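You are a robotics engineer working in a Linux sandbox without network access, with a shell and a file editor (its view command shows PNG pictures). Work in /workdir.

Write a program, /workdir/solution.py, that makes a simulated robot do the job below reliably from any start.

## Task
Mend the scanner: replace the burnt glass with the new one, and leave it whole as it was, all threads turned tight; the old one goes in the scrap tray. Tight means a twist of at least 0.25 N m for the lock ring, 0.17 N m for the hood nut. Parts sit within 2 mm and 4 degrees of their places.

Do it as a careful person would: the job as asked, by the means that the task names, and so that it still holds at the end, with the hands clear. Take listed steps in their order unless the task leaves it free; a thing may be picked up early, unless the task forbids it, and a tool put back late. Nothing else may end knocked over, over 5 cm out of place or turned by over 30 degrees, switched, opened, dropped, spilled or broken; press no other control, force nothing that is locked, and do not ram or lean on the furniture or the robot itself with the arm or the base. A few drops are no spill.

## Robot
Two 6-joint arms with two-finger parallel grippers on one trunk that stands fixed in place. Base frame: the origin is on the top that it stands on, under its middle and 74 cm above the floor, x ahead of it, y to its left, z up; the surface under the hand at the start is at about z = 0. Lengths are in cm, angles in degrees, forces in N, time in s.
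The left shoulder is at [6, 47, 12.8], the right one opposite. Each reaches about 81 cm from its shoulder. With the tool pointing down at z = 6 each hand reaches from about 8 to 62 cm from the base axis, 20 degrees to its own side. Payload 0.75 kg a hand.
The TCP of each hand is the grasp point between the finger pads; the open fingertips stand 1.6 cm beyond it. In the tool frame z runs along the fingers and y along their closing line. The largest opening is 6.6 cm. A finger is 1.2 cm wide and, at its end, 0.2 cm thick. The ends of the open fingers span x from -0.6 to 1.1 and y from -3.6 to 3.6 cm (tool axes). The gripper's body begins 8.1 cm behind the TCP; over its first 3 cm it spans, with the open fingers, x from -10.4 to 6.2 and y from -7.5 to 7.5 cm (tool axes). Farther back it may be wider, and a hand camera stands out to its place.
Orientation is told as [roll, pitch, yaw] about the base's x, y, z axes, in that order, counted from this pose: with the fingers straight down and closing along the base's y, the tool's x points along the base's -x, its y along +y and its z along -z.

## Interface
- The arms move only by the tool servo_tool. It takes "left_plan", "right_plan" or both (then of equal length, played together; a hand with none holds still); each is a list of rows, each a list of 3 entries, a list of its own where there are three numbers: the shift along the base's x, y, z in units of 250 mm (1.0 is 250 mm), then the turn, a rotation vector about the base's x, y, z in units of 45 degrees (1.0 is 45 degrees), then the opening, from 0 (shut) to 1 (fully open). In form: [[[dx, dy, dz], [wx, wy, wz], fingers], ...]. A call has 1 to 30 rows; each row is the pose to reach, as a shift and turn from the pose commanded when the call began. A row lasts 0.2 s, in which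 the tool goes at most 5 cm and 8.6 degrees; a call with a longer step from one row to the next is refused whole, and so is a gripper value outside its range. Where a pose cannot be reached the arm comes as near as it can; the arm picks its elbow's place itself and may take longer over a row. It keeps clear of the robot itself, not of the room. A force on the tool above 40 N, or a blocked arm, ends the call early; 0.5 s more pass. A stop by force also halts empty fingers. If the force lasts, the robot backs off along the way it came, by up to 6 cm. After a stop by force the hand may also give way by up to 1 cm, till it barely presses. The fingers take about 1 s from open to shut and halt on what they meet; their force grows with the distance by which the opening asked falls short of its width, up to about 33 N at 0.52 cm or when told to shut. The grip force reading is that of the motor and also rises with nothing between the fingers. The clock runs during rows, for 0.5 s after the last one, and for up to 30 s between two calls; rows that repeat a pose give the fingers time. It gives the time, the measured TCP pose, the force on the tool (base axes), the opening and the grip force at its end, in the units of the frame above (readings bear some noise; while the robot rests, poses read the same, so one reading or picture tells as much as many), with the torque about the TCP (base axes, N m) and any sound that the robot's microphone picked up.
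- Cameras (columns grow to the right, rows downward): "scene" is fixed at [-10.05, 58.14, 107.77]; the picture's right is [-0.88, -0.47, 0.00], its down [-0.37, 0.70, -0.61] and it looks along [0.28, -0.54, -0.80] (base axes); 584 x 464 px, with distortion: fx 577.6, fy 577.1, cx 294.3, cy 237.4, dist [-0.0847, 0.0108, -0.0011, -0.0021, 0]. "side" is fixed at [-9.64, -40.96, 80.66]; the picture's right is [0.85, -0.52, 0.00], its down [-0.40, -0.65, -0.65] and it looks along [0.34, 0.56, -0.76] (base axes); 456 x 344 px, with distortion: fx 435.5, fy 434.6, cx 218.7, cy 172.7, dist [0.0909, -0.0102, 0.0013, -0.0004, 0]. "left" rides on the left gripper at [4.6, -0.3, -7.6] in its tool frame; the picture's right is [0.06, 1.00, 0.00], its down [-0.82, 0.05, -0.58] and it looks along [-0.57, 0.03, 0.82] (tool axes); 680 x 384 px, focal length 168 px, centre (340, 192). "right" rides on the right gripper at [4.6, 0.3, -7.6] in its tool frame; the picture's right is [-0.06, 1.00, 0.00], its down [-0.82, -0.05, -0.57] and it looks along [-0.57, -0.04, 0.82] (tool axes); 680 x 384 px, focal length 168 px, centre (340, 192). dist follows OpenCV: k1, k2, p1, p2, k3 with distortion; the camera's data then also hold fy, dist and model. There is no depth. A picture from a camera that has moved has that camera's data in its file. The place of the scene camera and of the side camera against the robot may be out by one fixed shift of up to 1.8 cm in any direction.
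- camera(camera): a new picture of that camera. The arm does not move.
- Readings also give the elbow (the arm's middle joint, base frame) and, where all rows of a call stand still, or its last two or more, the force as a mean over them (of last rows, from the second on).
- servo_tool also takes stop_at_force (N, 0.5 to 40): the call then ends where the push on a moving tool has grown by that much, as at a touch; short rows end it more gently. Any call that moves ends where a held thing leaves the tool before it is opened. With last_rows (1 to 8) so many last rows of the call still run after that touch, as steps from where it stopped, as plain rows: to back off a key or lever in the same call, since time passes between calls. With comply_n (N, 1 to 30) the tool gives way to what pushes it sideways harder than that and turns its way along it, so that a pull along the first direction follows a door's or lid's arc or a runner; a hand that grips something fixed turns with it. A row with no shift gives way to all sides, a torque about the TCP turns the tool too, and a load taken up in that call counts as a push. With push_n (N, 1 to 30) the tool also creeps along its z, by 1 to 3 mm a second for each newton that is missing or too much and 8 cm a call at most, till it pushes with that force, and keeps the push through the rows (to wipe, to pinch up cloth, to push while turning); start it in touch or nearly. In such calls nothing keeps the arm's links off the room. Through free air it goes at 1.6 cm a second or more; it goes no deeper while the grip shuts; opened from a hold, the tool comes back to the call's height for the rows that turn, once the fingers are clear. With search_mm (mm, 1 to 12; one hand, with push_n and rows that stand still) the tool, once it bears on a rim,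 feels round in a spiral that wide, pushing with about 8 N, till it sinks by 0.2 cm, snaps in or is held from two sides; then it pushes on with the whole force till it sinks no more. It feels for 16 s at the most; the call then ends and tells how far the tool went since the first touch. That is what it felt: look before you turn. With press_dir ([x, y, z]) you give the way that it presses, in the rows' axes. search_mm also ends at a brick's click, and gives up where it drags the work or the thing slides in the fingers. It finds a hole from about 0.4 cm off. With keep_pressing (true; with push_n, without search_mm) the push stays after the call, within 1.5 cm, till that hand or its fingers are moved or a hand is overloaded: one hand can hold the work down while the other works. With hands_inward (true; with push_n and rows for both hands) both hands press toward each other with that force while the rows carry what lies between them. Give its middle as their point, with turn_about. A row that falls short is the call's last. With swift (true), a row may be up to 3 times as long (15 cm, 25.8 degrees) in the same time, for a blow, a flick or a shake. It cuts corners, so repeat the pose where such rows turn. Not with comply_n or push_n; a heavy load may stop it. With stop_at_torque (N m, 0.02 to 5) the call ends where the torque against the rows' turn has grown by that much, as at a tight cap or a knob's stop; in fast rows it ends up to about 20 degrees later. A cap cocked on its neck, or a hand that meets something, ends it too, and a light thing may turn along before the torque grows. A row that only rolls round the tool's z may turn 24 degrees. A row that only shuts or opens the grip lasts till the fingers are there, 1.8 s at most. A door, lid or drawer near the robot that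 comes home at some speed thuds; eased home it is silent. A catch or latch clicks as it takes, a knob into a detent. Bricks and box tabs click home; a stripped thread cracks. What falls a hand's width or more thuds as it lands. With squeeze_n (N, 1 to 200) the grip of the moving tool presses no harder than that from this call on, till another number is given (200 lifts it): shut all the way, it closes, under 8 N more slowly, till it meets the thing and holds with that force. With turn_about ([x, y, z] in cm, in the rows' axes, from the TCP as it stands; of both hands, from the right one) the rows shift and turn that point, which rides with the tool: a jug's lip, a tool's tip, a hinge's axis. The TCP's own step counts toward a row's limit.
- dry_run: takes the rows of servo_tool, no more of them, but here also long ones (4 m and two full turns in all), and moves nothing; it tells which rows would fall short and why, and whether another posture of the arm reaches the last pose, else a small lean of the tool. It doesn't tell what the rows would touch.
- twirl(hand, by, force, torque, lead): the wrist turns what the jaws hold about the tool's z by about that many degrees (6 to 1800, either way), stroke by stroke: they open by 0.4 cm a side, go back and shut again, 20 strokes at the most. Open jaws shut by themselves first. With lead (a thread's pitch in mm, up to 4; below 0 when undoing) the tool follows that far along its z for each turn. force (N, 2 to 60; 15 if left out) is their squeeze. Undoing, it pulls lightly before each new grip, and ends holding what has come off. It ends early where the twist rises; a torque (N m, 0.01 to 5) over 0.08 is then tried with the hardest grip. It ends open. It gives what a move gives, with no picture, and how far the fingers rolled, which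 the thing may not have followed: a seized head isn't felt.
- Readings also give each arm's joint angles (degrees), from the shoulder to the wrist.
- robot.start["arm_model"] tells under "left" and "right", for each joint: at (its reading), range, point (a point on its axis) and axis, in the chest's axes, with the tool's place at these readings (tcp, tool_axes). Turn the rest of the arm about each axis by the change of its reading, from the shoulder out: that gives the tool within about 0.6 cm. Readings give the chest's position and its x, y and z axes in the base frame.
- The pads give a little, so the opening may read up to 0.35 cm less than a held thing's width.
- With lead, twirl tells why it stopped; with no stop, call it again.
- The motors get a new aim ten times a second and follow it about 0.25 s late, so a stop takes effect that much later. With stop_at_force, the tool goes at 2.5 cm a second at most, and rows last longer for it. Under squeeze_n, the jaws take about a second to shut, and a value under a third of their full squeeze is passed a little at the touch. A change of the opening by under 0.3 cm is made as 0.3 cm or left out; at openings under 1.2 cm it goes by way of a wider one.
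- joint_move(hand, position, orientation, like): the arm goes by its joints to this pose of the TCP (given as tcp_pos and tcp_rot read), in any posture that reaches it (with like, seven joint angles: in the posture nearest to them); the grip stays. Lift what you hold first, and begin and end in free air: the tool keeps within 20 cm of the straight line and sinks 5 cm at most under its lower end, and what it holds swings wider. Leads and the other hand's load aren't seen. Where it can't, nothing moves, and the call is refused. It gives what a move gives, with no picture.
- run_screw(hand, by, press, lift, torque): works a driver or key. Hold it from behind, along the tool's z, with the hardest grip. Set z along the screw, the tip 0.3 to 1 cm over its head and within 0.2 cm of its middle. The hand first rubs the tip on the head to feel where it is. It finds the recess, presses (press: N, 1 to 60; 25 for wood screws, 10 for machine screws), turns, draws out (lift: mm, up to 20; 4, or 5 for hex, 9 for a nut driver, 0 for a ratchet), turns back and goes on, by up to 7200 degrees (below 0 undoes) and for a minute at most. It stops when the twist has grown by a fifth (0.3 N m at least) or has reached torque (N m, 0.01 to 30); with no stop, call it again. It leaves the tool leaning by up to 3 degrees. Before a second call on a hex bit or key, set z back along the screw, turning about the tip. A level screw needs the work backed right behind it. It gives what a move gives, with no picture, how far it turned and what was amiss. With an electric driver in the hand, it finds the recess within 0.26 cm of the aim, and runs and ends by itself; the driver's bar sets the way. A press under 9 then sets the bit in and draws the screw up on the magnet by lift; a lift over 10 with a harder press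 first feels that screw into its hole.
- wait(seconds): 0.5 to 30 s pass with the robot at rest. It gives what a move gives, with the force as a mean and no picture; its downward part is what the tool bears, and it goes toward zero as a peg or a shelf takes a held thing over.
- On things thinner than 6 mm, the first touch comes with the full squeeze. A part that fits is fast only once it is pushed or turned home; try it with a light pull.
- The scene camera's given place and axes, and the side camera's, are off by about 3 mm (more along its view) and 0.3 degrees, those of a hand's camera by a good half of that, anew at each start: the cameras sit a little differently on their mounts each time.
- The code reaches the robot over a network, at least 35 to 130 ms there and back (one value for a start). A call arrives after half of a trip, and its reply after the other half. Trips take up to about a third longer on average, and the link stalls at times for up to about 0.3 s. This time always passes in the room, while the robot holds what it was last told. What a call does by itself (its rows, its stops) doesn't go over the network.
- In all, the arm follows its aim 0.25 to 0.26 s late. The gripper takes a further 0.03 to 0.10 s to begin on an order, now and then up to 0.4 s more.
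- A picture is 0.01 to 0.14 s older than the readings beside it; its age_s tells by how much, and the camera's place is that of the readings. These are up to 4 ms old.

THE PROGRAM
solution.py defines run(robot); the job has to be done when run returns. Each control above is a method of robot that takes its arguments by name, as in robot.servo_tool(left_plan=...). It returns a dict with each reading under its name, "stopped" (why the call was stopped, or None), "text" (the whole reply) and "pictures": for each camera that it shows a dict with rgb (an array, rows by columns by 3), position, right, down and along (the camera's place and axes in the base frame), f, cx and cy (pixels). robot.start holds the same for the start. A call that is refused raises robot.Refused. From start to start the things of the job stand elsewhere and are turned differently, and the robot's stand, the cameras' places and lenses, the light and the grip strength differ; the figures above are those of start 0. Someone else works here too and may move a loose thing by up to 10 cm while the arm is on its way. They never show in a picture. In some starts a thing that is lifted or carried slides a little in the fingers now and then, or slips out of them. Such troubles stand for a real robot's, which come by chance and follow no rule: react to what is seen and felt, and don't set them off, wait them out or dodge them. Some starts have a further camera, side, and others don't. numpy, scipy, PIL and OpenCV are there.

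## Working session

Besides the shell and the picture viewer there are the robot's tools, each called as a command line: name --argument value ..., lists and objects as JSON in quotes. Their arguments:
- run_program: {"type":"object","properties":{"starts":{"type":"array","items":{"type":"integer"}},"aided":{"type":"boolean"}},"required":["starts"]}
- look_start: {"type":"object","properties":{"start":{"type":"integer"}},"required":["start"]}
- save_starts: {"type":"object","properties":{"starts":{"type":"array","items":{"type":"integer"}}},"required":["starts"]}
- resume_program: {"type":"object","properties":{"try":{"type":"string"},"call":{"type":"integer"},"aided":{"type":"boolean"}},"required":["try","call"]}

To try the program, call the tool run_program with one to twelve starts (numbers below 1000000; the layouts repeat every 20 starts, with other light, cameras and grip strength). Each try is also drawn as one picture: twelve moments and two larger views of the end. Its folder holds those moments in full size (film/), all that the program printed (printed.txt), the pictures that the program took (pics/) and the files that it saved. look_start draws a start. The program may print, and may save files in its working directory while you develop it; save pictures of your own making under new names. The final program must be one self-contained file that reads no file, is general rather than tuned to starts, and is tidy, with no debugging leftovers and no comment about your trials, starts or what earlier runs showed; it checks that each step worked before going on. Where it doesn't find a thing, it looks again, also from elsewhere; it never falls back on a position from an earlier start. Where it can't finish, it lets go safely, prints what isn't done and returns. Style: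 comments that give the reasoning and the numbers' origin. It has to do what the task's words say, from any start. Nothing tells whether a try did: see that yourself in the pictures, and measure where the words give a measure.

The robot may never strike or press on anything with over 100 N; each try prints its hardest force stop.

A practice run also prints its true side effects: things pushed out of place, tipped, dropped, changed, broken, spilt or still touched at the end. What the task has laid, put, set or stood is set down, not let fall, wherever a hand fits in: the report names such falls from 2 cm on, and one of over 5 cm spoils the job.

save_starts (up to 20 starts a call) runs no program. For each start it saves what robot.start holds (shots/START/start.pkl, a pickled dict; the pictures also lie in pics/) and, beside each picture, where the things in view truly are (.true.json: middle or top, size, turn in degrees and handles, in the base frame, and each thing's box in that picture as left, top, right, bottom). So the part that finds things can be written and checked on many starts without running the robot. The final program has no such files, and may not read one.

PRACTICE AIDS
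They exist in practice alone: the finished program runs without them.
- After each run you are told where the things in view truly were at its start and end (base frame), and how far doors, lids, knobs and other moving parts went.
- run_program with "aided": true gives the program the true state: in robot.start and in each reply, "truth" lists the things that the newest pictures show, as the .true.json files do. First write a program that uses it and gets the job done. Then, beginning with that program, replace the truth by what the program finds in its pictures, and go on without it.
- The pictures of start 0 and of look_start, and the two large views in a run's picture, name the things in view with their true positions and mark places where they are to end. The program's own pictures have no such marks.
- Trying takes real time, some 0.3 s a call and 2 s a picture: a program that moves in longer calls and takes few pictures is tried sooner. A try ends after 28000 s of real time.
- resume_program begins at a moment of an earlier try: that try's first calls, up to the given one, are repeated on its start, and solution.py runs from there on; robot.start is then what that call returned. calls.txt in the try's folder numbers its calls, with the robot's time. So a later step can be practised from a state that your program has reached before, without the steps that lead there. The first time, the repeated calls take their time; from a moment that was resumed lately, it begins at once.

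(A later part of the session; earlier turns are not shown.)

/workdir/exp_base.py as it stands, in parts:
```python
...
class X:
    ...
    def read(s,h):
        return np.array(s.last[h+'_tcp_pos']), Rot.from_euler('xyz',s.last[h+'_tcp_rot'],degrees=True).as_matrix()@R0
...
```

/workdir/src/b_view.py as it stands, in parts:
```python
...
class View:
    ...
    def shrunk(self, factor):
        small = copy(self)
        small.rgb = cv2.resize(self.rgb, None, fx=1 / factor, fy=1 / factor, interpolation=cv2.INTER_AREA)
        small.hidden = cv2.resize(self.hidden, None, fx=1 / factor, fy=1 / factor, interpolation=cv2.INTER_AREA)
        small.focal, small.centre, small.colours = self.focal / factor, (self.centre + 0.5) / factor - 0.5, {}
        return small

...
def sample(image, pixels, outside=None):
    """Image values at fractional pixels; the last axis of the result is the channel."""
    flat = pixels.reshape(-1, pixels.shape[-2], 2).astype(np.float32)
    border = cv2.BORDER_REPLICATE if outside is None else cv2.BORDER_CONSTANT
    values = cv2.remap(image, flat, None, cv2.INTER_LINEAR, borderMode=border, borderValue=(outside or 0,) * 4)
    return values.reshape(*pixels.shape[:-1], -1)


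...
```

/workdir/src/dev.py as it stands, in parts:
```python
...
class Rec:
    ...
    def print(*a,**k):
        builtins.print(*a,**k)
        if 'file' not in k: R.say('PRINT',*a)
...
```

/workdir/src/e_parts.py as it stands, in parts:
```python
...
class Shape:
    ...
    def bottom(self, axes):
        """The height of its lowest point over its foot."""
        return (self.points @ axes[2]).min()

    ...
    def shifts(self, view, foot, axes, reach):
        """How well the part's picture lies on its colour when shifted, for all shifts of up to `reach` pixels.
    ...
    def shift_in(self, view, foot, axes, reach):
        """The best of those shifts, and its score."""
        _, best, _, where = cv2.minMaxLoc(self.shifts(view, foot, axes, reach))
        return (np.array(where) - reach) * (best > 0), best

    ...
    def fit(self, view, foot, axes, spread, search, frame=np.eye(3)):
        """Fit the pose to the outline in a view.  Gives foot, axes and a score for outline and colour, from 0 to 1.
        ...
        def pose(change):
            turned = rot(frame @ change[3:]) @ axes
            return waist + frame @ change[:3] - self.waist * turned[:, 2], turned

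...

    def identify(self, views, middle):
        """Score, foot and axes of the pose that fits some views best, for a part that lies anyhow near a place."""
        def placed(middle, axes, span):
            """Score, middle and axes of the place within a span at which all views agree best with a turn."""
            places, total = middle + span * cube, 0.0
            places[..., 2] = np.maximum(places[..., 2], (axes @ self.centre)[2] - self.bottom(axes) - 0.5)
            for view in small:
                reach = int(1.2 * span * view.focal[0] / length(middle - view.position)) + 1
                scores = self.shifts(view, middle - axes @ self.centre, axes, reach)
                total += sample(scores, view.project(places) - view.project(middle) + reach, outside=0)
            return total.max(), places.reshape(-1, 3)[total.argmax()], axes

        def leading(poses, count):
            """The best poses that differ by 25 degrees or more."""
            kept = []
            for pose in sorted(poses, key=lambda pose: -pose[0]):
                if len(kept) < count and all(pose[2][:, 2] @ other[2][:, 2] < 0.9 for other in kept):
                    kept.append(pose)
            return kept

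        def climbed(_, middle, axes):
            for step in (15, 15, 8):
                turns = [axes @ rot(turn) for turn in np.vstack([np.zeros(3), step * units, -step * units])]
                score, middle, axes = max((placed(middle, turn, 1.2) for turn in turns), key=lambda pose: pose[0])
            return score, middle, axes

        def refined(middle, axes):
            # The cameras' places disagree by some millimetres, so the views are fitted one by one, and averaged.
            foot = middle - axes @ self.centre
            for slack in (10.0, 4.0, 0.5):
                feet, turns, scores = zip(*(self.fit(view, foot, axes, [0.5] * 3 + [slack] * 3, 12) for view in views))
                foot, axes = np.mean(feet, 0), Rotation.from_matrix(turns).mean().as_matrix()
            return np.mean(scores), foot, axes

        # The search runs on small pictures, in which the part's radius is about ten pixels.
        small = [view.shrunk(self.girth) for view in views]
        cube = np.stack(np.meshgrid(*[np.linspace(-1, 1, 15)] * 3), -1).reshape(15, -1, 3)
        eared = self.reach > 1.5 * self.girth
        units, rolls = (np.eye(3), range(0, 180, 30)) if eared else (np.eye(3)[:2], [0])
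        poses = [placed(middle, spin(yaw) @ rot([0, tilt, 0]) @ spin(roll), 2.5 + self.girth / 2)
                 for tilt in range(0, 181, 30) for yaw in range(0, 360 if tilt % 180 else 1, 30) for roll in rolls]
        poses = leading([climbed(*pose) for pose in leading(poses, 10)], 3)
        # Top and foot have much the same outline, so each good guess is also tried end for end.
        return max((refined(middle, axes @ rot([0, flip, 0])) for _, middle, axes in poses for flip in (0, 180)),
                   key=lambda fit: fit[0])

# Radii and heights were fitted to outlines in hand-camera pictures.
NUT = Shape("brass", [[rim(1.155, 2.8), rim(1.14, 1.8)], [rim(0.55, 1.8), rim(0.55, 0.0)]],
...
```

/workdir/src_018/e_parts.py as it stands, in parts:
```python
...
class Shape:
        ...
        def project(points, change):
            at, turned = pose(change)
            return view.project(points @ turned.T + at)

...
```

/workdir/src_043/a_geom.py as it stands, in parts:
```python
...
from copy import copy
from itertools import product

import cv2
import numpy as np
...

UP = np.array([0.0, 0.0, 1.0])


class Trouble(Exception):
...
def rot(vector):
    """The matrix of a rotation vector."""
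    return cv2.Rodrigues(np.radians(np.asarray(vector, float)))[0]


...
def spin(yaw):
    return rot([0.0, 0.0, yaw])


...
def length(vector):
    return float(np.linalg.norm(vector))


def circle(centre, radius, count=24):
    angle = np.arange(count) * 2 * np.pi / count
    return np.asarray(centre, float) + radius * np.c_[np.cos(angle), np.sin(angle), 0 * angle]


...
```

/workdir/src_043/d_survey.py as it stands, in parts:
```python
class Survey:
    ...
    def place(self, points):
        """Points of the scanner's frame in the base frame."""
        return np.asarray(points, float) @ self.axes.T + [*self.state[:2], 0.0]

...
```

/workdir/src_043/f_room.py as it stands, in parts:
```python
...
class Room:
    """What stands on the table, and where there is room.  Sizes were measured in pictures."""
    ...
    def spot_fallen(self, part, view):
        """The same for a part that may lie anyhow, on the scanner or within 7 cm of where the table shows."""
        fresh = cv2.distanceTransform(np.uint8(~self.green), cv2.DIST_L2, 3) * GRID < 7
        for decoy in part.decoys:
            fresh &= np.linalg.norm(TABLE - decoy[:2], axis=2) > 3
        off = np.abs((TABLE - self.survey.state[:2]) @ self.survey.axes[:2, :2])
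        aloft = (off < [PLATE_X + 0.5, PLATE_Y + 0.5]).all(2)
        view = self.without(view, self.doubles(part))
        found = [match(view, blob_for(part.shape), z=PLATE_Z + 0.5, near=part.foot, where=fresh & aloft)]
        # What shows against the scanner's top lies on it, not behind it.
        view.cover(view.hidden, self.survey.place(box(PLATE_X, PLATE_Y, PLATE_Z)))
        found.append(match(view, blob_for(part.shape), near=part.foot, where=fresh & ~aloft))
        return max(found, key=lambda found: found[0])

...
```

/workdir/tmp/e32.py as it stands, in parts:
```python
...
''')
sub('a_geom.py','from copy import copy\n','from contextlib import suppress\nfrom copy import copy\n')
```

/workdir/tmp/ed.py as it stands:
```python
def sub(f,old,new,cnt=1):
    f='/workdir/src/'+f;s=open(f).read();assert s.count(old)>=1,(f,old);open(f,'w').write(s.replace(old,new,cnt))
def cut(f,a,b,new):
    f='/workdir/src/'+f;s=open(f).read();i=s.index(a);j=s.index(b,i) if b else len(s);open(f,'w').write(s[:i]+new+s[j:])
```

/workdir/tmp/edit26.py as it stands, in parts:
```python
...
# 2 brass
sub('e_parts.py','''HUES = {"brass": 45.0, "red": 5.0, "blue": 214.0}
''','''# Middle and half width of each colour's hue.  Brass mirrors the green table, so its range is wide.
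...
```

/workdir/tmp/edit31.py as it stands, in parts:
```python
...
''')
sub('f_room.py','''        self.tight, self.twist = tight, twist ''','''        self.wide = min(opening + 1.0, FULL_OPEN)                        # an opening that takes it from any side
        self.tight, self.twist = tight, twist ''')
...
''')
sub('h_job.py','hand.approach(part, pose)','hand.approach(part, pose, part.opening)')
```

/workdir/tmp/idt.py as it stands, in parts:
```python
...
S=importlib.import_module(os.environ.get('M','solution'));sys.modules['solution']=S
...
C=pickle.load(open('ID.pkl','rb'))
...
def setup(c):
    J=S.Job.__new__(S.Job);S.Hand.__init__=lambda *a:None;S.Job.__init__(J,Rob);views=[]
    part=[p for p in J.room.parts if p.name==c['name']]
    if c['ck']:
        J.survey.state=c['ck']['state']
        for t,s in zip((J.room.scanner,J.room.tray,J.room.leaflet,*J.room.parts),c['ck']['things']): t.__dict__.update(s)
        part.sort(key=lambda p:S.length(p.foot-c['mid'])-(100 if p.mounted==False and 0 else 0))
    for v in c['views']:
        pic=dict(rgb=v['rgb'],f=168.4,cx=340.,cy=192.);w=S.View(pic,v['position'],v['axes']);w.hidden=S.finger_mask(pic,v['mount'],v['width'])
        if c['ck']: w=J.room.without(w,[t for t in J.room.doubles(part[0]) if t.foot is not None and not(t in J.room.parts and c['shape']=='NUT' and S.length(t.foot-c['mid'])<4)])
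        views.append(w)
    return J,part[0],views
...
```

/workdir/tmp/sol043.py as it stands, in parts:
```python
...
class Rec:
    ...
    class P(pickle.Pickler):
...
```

```bash
cd /workdir/tmp && cat > idq.py <<'EOF'
from idt import *
def run(a):
    k,mask=a
    c=C[k]
    if not mask:
        d=S.Room.doubles;S.Room.doubles=lambda r,p:[t for t in d(r,p) if t is not r.body]
    J,part,views=setup(c);sh=part.shape
    if not mask: S.Room.doubles=d
    out=[]
    hd=c['yaw']-90   # heading of the axis
    for roll in range(0,180,10):
        A=S.spin(hd)@S.rot([0,90,0])@S.spin(roll);f=c['mid']+[-.15,-.35,0]-A[:,2]*3.2
        if sh.bottom(A)<-4.6: continue
        r=[sh.fit(v,f,A,[.5]*3+[2]*3,12)[2] for v in views]
        sm=[sh.shift_in(v.shrunk(sh.girth),f,A,2)[1] for v in views]
        out.append(f'{roll}: {np.round(r,2)} {np.mean(sm):.2f}')
    s,f,A=sh.identify(views,c['mid'])
    return k,mask,out,round(s,2),A[:,2],A[:,1],np.mean([sh.shift_in(v.shrunk(sh.girth),f,A,2)[1] for v in views])
from multiprocessing import Pool
with Pool(2) as P:
    for r in P.imap(run,[(k,m) for k in (67,69,70,71,72,73) for m in(1,0)]): print(*r)
EOF
python3 idq.py
```

```text
67 1 ['0: [0.72 0.66 0.77] 0.54', '10: [0.71 0.62 0.66] 0.53', '20: [0.7  0.52 0.53] 0.52', '160: [0.72 0.59 0.5 ] 0.54', '170: [0.73 0.64 0.67] 0.55'] 0.6 [-0.98  0.18 -0.01] [0.18 0.97 0.15] 0.5578484336535136
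67 0 ['0: [0.75 0.69 0.77] 0.56', '10: [0.72 0.63 0.66] 0.55', '20: [0.71 0.54 0.53] 0.54', '160: [0.73 0.64 0.53] 0.55', '170: [0.74 0.66 0.66] 0.57'] 0.62 [-0.98  0.18 -0.01] [0.18 0.97 0.16] 0.5803618828455607
69 1 ['0: [0.74 0.65 0.74] 0.54', '10: [0.72 0.6  0.64] 0.53', '20: [0.7  0.51 0.53] 0.52', '160: [0.72 0.59 0.47] 0.53', '170: [0.74 0.64 0.62] 0.54'] 0.46 [-0.98  0.18  0.  ] [-0.17 -0.94  0.29] 0.5351690649986267
69 0 ['0: [0.75 0.64 0.74] 0.56', '10: [0.75 0.6  0.63] 0.55', '20: [0.74 0.51 0.53] 0.53', '160: [0.75 0.63 0.53] 0.54', '170: [0.76 0.65 0.64] 0.56'] 0.63 [-0.98  0.18 -0.  ] [0.18 0.97 0.13] 0.5768527984619141
70 1 ['0: [0.34 0.5  0.82] 0.52', '10: [0.44 0.54 0.83] 0.51', '20: [0.39 0.46 0.8 ] 0.48', '160: [0.33 0.38 0.8 ] 0.48', '170: [0.34 0.43 0.81] 0.50'] 0.4 [ 0.74 -0.55 -0.39] [0.65 0.42 0.63] 0.4993537664413452
70 0 ['0: [0.46 0.57 0.84] 0.56', '10: [0.54 0.59 0.84] 0.56', '20: [0.51 0.57 0.81] 0.53', '160: [0.45 0.47 0.82] 0.54', '170: [0.47 0.49 0.82] 0.55'] 0.38 [ 0.74 -0.64  0.21] [0.51 0.73 0.44] 0.4824752410252889
71 1 ['0: [0.35 0.46 0.79] 0.50', '10: [0.45 0.51 0.78] 0.51', '20: [0.39 0.42 0.73] 0.47', '160: [0.31 0.35 0.79] 0.45', '170: [0.3  0.37 0.79] 0.47'] 0.42 [-0.26  0.77 -0.57] [-0.46  0.42  0.78] 0.4639707108338674
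71 0 ['0: [0.44 0.52 0.81] 0.55', '10: [0.53 0.57 0.79] 0.56', '20: [0.49 0.55 0.77] 0.52', '160: [0.44 0.46 0.82] 0.52', '170: [0.44 0.47 0.82] 0.54'] 0.39 [ 0.73 -0.68  0.07] [0.61 0.69 0.38] 0.48099321126937866
72 1 ['0: [0.44 0.79 0.66] 0.51', '10: [0.49 0.78 0.69] 0.53', '20: [0.4  0.71 0.66] 0.53', '160: [0.34 0.8  0.47] 0.49', '170: [0.35 0.79 0.62] 0.50'] 0.39 [ 0.02  0.09 -1.  ] [0.65 0.76 0.08] 0.5118169585863749
72 0 ['0: [0.53 0.8  0.68] 0.55', '10: [0.58 0.78 0.7 ] 0.56', '20: [0.52 0.74 0.67] 0.56', '160: [0.46 0.81 0.58] 0.52', '170: [0.46 0.8  0.64] 0.54'] 0.5 [-0.92 -0.39 -0.08] [ 0.32 -0.83  0.45] 0.539396067460378
73 1 ['0: [0.46 0.82 0.75] 0.56', '10: [0.51 0.83 0.88] 0.57', '20: [0.43 0.81 0.8 ] 0.56', '160: [0.36 0.8  0.56] 0.54', '170: [0.38 0.82 0.61] 0.54'] 0.45 [-0.92 -0.29  0.26] [ 0.39 -0.77  0.5 ] 0.5794955690701803
73 0 ['0: [0.54 0.84 0.68] 0.59', '10: [0.6  0.84 0.8 ] 0.60', '20: [0.56 0.83 0.75] 0.58', '160: [0.46 0.81 0.57] 0.58', '170: [0.48 0.82 0.65] 0.58'] 0.74 [-0.95 -0.32  0.01] [ 0.32 -0.93  0.17] 0.6133732199668884
```

```bash
cd /workdir/tmp && python3 - <<'EOF'
from ed import *
cut('e_parts.py','    def identify(','# Radii and heights were','''    def identify(self, views, middle):
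        """Score, foot and axes of the pose that fits some views best, for a part that lies anyhow near a place."""
        def placed(middle, axes, span):
            """Score, middle and axes of the place, within a span and not in the table, that suits all views best."""
            places, total = middle + span * cube, 0.0
            places[..., 2] = np.maximum(places[..., 2], (axes @ self.centre)[2] - self.bottom(axes) - 0.5)
            for view in small:
                reach = int(1.2 * span * view.focal[0] / length(middle - view.position)) + 1
                scores = self.shifts(view, middle - axes @ self.centre, axes, reach)
                total += sample(scores, view.project(places) - view.project(middle) + reach, outside=0)
            return total.max(), places.reshape(-1, 3)[total.argmax()], axes

        def guess(tilt):
            """The best middle and axes at one tilt.  The leaders are drawn again, at the size that their place gives."""
            headings = range(0, 360 if tilt % 180 else 1, 15)
            rolls = range(0, 180, 30 if tilt % 180 else 10) if self.reach > 1.5 * self.girth else [0]
            poses = [placed(middle, spin(yaw) @ rot([0, tilt, 0]) @ spin(roll), 2.5 + self.girth / 2)
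                     for yaw, roll in product(headings, rolls)]
            return max((placed(*pose[1:], 1.2) for pose in sorted(poses, key=score)[-8:]), key=score)[1:]

        def refined(middle, axes):
            # The cameras' places disagree by some millimetres, so the views are fitted one by one, and averaged.
            foot = middle - axes @ self.centre
            for slack in (10.0, 4.0, 0.5):
                feet, turns, scores = zip(*(self.fit(view, foot, axes, [0.5] * 3 + [slack] * 3, 12) for view in views))
                foot, axes = np.mean(feet, 0), Rotation.from_matrix(turns).mean().as_matrix()
            return np.mean(scores), foot, axes

        # The search runs on small pictures, in which the part's radius is about ten pixels.
        small = [view.shrunk(self.girth) for view in views]
        cube = np.stack(np.meshgrid(*[np.linspace(-1, 1, 15)] * 3), -1).reshape(15, -1, 3)
        # Top and foot have much the same outline, so each guess is also tried end for end.
        return max((refined(place, axes @ rot([0, flip, 0])) for place, axes in map(guess, range(0, 181, 30))
                    for flip in (0, 180)), key=score)


''')
sub('a_geom.py','''def circle(''','''def score(found):
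    """What a search gives has its score first."""
    return found[0]


def circle(''')
s=open('idt.py').read()
s=s.replace("if t.foot is not None and not(","if t.foot is not None and t is not J.room.body and not(")
open('idt.py','w').write(s)
EOF
cd .. && ./final.sh && cd tmp && time python3 idt.py HOOD 2
```

```text
  2133  13977 111164 solution.py
    21 025_start13 HOOD old 0.84 new 0.84 err [ 0.05 -0.38 -0.07] tilt 1/0 yaw 1/-89 10.4s
    21 025_start13 HOOD old 0.84 new 0.84 err [ 0.05 -0.38 -0.07] tilt 1/0 yaw 1/-89 10.1s
    22 025_start13 HOOD old 0.55 new 0.84 err [ 0.   -0.38 -0.05] tilt 1/0 yaw -1/-90 9.5s
    22 025_start13 HOOD old 0.55 new 0.84 err [ 0.   -0.38 -0.04] tilt 1/0 yaw -1/-90 9.2s
    23 025_start15 HOOD old 0.89 new 0.89 err [ 0.59 -0.36 -0.13] tilt 1/0 yaw -1/-90 8.9s
    23 025_start15 HOOD old 0.89 new 0.89 err [ 0.59 -0.36 -0.12] tilt 1/0 yaw -1/-90 8.5s
    24 025_start3 HOOD old 0.88 new 0.89 err [ 0.42  0.02 -0.02] tilt 1/0 yaw -1/-90 8.5s
    24 025_start3 HOOD old 0.88 new 0.89 err [ 0.42  0.02 -0.02] tilt 1/0 yaw -1/-90 9.0s
    27 025_start8 HOOD old 0.85 new 0.86 err [-0.51 -0.08 -0.22] tilt 1/0 yaw 91/180 9.6s
    27 025_start8 HOOD old 0.85 new 0.86 err [-0.5  -0.08 -0.22] tilt 1/0 yaw 91/180 9.1s
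    34 027_start67 HOOD old 0.78 new 0.90 err [-0.07  0.28 -0.12] tilt 0/0 yaw 1/-90 10.0s
    34 027_start67 HOOD old 0.78 new 0.90 err [-0.07  0.28 -0.12] tilt 0/0 yaw 1/-90 10.8s
    46 032_start80 HOOD old 0.73 new 0.88 err [ 0.42 -0.23 -0.03] tilt 0/0 yaw 174/-96 10.1s
    46 032_start80 HOOD old 0.73 new 0.88 err [ 0.42 -0.23 -0.03] tilt 0/0 yaw 174/-96 10.2s
    47 032_start83 HOOD old 0.7 new 0.86 err [ 0.48  0.05 -0.07] tilt 1/0 yaw 148/-121 9.6s
    47 032_start83 HOOD old 0.7 new 0.86 err [ 0.48  0.05 -0.07] tilt 1/0 yaw 148/-121 13.1s
    49 032_start84 HOOD old 0.84 new 0.88 err [ 0.33 -0.2  -0.01] tilt 1/0 yaw 150/-120 10.1s
    49 032_start84 HOOD old 0.84 new 0.88 err [ 0.33 -0.2  -0.01] tilt 1/0 yaw 150/-120 15.0s
    64 042_start125 HOOD old 0.73 new 0.85 err [-0.69 -0.44 -0.22] tilt 1/0 yaw -44/-135 9.2s
    64 042_start125 HOOD old 0.73 new 0.85 err [-0.69 -0.45 -0.22] tilt 1/0 yaw 136/-135 9.3s
    67 043_start128 HOOD old 0.4 new 0.68 err [-0.17 -0.43 -0.18] tilt 89/90 yaw 168/-103 10.5s
    67 043_start128 HOOD old 0.4 new 0.69 err [-0.16 -0.44 -0.19] tilt 89/90 yaw 168/-103 10.2s
    69 043_start128 HOOD old 0.42 new 0.69 err [-0.12 -0.32 -0.17] tilt 89/90 yaw 168/-103 9.1s
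    69 043_start128 HOOD old 0.42 new 0.68 err [-0.12 -0.32 -0.18] tilt 89/90 yaw 168/-103 11.2s
    70 043_start128 HOOD old 0.4 new 0.65 err [-0.11 -0.29 -0.13] tilt 90/90 yaw -161/-72 8.8s
    70 043_start128 HOOD old 0.4 new 0.65 err [-0.12 -0.3  -0.14] tilt 90/90 yaw -161/-72 9.5s
    71 043_start128 HOOD old 0.37 new 0.64 err [-0.17 -0.34 -0.18] tilt 89/90 yaw -161/-72 9.2s
    71 043_start128 HOOD old 0.37 new 0.64 err [-0.16 -0.34 -0.18] tilt 89/90 yaw -161/-72 8.6s
    72 043_start128 HOOD old 0.42 new 0.66 err [-0.12 -0.35 -0.2 ] tilt 89/90 yaw -161/-72 9.9s
    72 043_start128 HOOD old 0.42 new 0.66 err [-0.11 -0.35 -0.19] tilt 89/90 yaw -161/-72 9.5s
    73 043_start128 HOOD old 0.68 new 0.74 err [-0.08 -0.27 -0.23] tilt 90/90 yaw -161/-72 10.6s
    73 043_start128 HOOD old 0.68 new 0.74 err [-0.08 -0.27 -0.24] tilt 90/90 yaw -161/-72 10.3s
    74 043_start131 HOOD old 0.45 new 0.82 err [-1.13  0.05  0.01] tilt 41/41 yaw 180/-90 11.4s
    74 043_start131 HOOD old 0.45 new 0.82 err [-1.13  0.05  0.02] tilt 41/41 yaw 180/-90 14.6s
    75 043_start131 HOOD old 0.31 new 0.81 err [-1.1   0.09  0.02] tilt 41/41 yaw 180/-90 11.5s
    75 043_start131 HOOD old 0.31 new 0.81 err [-1.1   0.09  0.02] tilt 41/41 yaw 180/-90 9.3s
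    77 043_start131 HOOD old 0.38 new 0.87 err [-0.68  0.07 -0.06] tilt 0/0 yaw 0/-90 10.4s
    77 043_start131 HOOD old 0.38 new 0.87 err [-0.68  0.07 -0.06] tilt 0/0 yaw 0/-90 9.6s
real	3m16.669s
user	5m51.540s
sys	0m0.371s
```

```bash
cd /workdir/tmp && python3 - <<'EOF'
from ed import *
sub('a_geom.py','''def score(found):
    """What a search gives has its score first."""
    return found[0]


''','')
sub('a_geom.py','''UP = np.array([0.0, 0.0, 1.0])
''','''UP = np.array([0.0, 0.0, 1.0])
MERIT = itemgetter(0)                         # what a search gives has its score first
''')
sub('a_geom.py','from itertools import product\n','from itertools import product\nfrom operator import itemgetter\n')
s=open('../src/e_parts.py').read().replace('key=score','key=MERIT');open('../src/e_parts.py','w').write(s)
sub('f_room.py','key=lambda found: found[0]','key=MERIT')
sub('h_job.py','key=lambda found: found[0]','key=MERIT')
EOF
cd .. && ./final.sh && cd tmp && time python3 idt.py other 2 > idt.txt; grep -c . idt.txt; grep BAD idt.txt; awk '{for(i=1;i<=NF;i++) if($i=="old") print $(i+3)-$(i+1), $0}' idt.txt | sort -g | head -12; awk '{for(i=1;i<=NF;i++) if($i=="new") print $(i+1), $0}' idt.txt | sort -g | head -6
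```

```text
  2130  13977 111159 solution.py
132
-0.04     54 041_start103 NUT old 0.76 new 0.72 err [ 0.5  -0.38 -0.14] tilt 86/90 yaw -92/2 2.9s
-0.04     54 041_start103 NUT old 0.76 new 0.72 err [ 0.51 -0.46 -0.19] tilt 87/90 yaw -92/2 3.2s
-0.04     9 024_start9 SEAL old 0.9 new 0.86 err [-0.1   0.8  -0.39] tilt 178/180 yaw -0/180 3.1s
-0.04     9 024_start9 SEAL old 0.9 new 0.86 err [-0.11  0.8  -0.37] tilt 177/180 yaw -0/180 3.0s
-0.03     39 029_start61 NUT old 0.82 new 0.79 err [-0.28  0.01  0.13] tilt 70/71 yaw -152/-89 2.7s
-0.02     25 025_start3 NUT old 0.69 new 0.67 err [ 0.28 -0.1   0.  ] tilt 88/90 yaw 18/111 3.0s
-0.02     31 027_start60 NUT old 0.76 new 0.74 err [ 0.32 -0.32 -0.19] tilt 64/71 yaw -20/123 3.1s
-0.02     32 027_start61 NUT old 0.8 new 0.78 err [-0.25 -0.19 -0.15] tilt 76/71 yaw -152/-90 3.4s
-0.02     37 027_start8 NUT old 0.66 new 0.64 err [-0.28  0.08 -0.35] tilt 88/90 yaw -105/-17 3.6s
-0.02     37 027_start8 NUT old 0.66 new 0.64 err [-0.28  0.08 -0.37] tilt 89/90 yaw -105/-17 3.2s
-0.02     39 029_start61 NUT old 0.82 new 0.80 err [-0.26 -0.    0.16] tilt 72/71 yaw -153/-89 3.5s
-0.02     42 030_start77 SEAL old 0.79 new 0.77 err [ 0.15 -0.    0.2 ] tilt 1/0 yaw 0/-180 2.7s
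0.64     37 027_start8 NUT old 0.66 new 0.64 err [-0.28  0.08 -0.35] tilt 88/90 yaw -105/-17 3.6s
0.64     37 027_start8 NUT old 0.66 new 0.64 err [-0.28  0.08 -0.37] tilt 89/90 yaw -105/-17 3.2s
0.64     44 030_start79 NUT old 0.62 new 0.64 err [-0.04 -0.48  0.08] tilt 92/90 yaw -66/25 3.5s
0.64     44 030_start79 NUT old 0.62 new 0.64 err [-0.06 -0.49  0.1 ] tilt 91/90 yaw -67/25 3.1s
0.67     25 025_start3 NUT old 0.69 new 0.67 err [ 0.28 -0.1   0.  ] tilt 88/90 yaw 18/111 3.0s
0.68     25 025_start3 NUT old 0.69 new 0.68 err [ 0.27 -0.09  0.02] tilt 88/90 yaw 18/111 2.7s
real	3m20.875s
user	6m15.665s
sys	0m0.909s
```

```bash
cd /workdir; ls; wc -l src/*.py solution.py; cat final.sh build.sh; cat tmp/ed.py
```

```text
ba0.py
build.sh
ctx.sh
e1.py
exp_base.py
final.sh
fing.py
kin.py
lg.sh
mont.py
pics
runs
shots
solution.py
src
src_018
src_025
src_032
src_033
src_043
start0
t1.py
t2.py
t3.py
t4.py
t5.py
tmp
v0.py
   163 src/a_geom.py
   210 src/b_view.py
   255 src/c_arm.py
   110 src/d_survey.py
   136 src/dev.py
     1 src/e0.py
     1 src/e1.py
    13 src/e10.py
     4 src/e11.py
    59 src/e2.py
    35 src/e3.py
    66 src/e4.py
    86 src/e5.py
    14 src/e6.py
    35 src/e7.py
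    38 src/e8.py
     8 src/e9.py
   213 src/e_parts.py
   247 src/f_room.py
   687 src/g_hand.py
   245 src/h_job.py
  2130 solution.py
  4756 total
cd /workdir; cat src/[a-z]_*.py > solution.py; python3 -c "import solution"; wc solution.py
cd /workdir; cat src/[a-z]_*.py src/dev.py src/$1 > solution.py; python3 -c "import solution"
def sub(f,old,new,cnt=1):
    f='/workdir/src/'+f;s=open(f).read();assert s.count(old)>=1,(f,old);open(f,'w').write(s.replace(old,new,cnt))
def cut(f,a,b,new):
    f='/workdir/src/'+f;s=open(f).read();i=s.index(a);j=s.index(b,i) if b else len(s);open(f,'w').write(s[:i]+new+s[j:])
```

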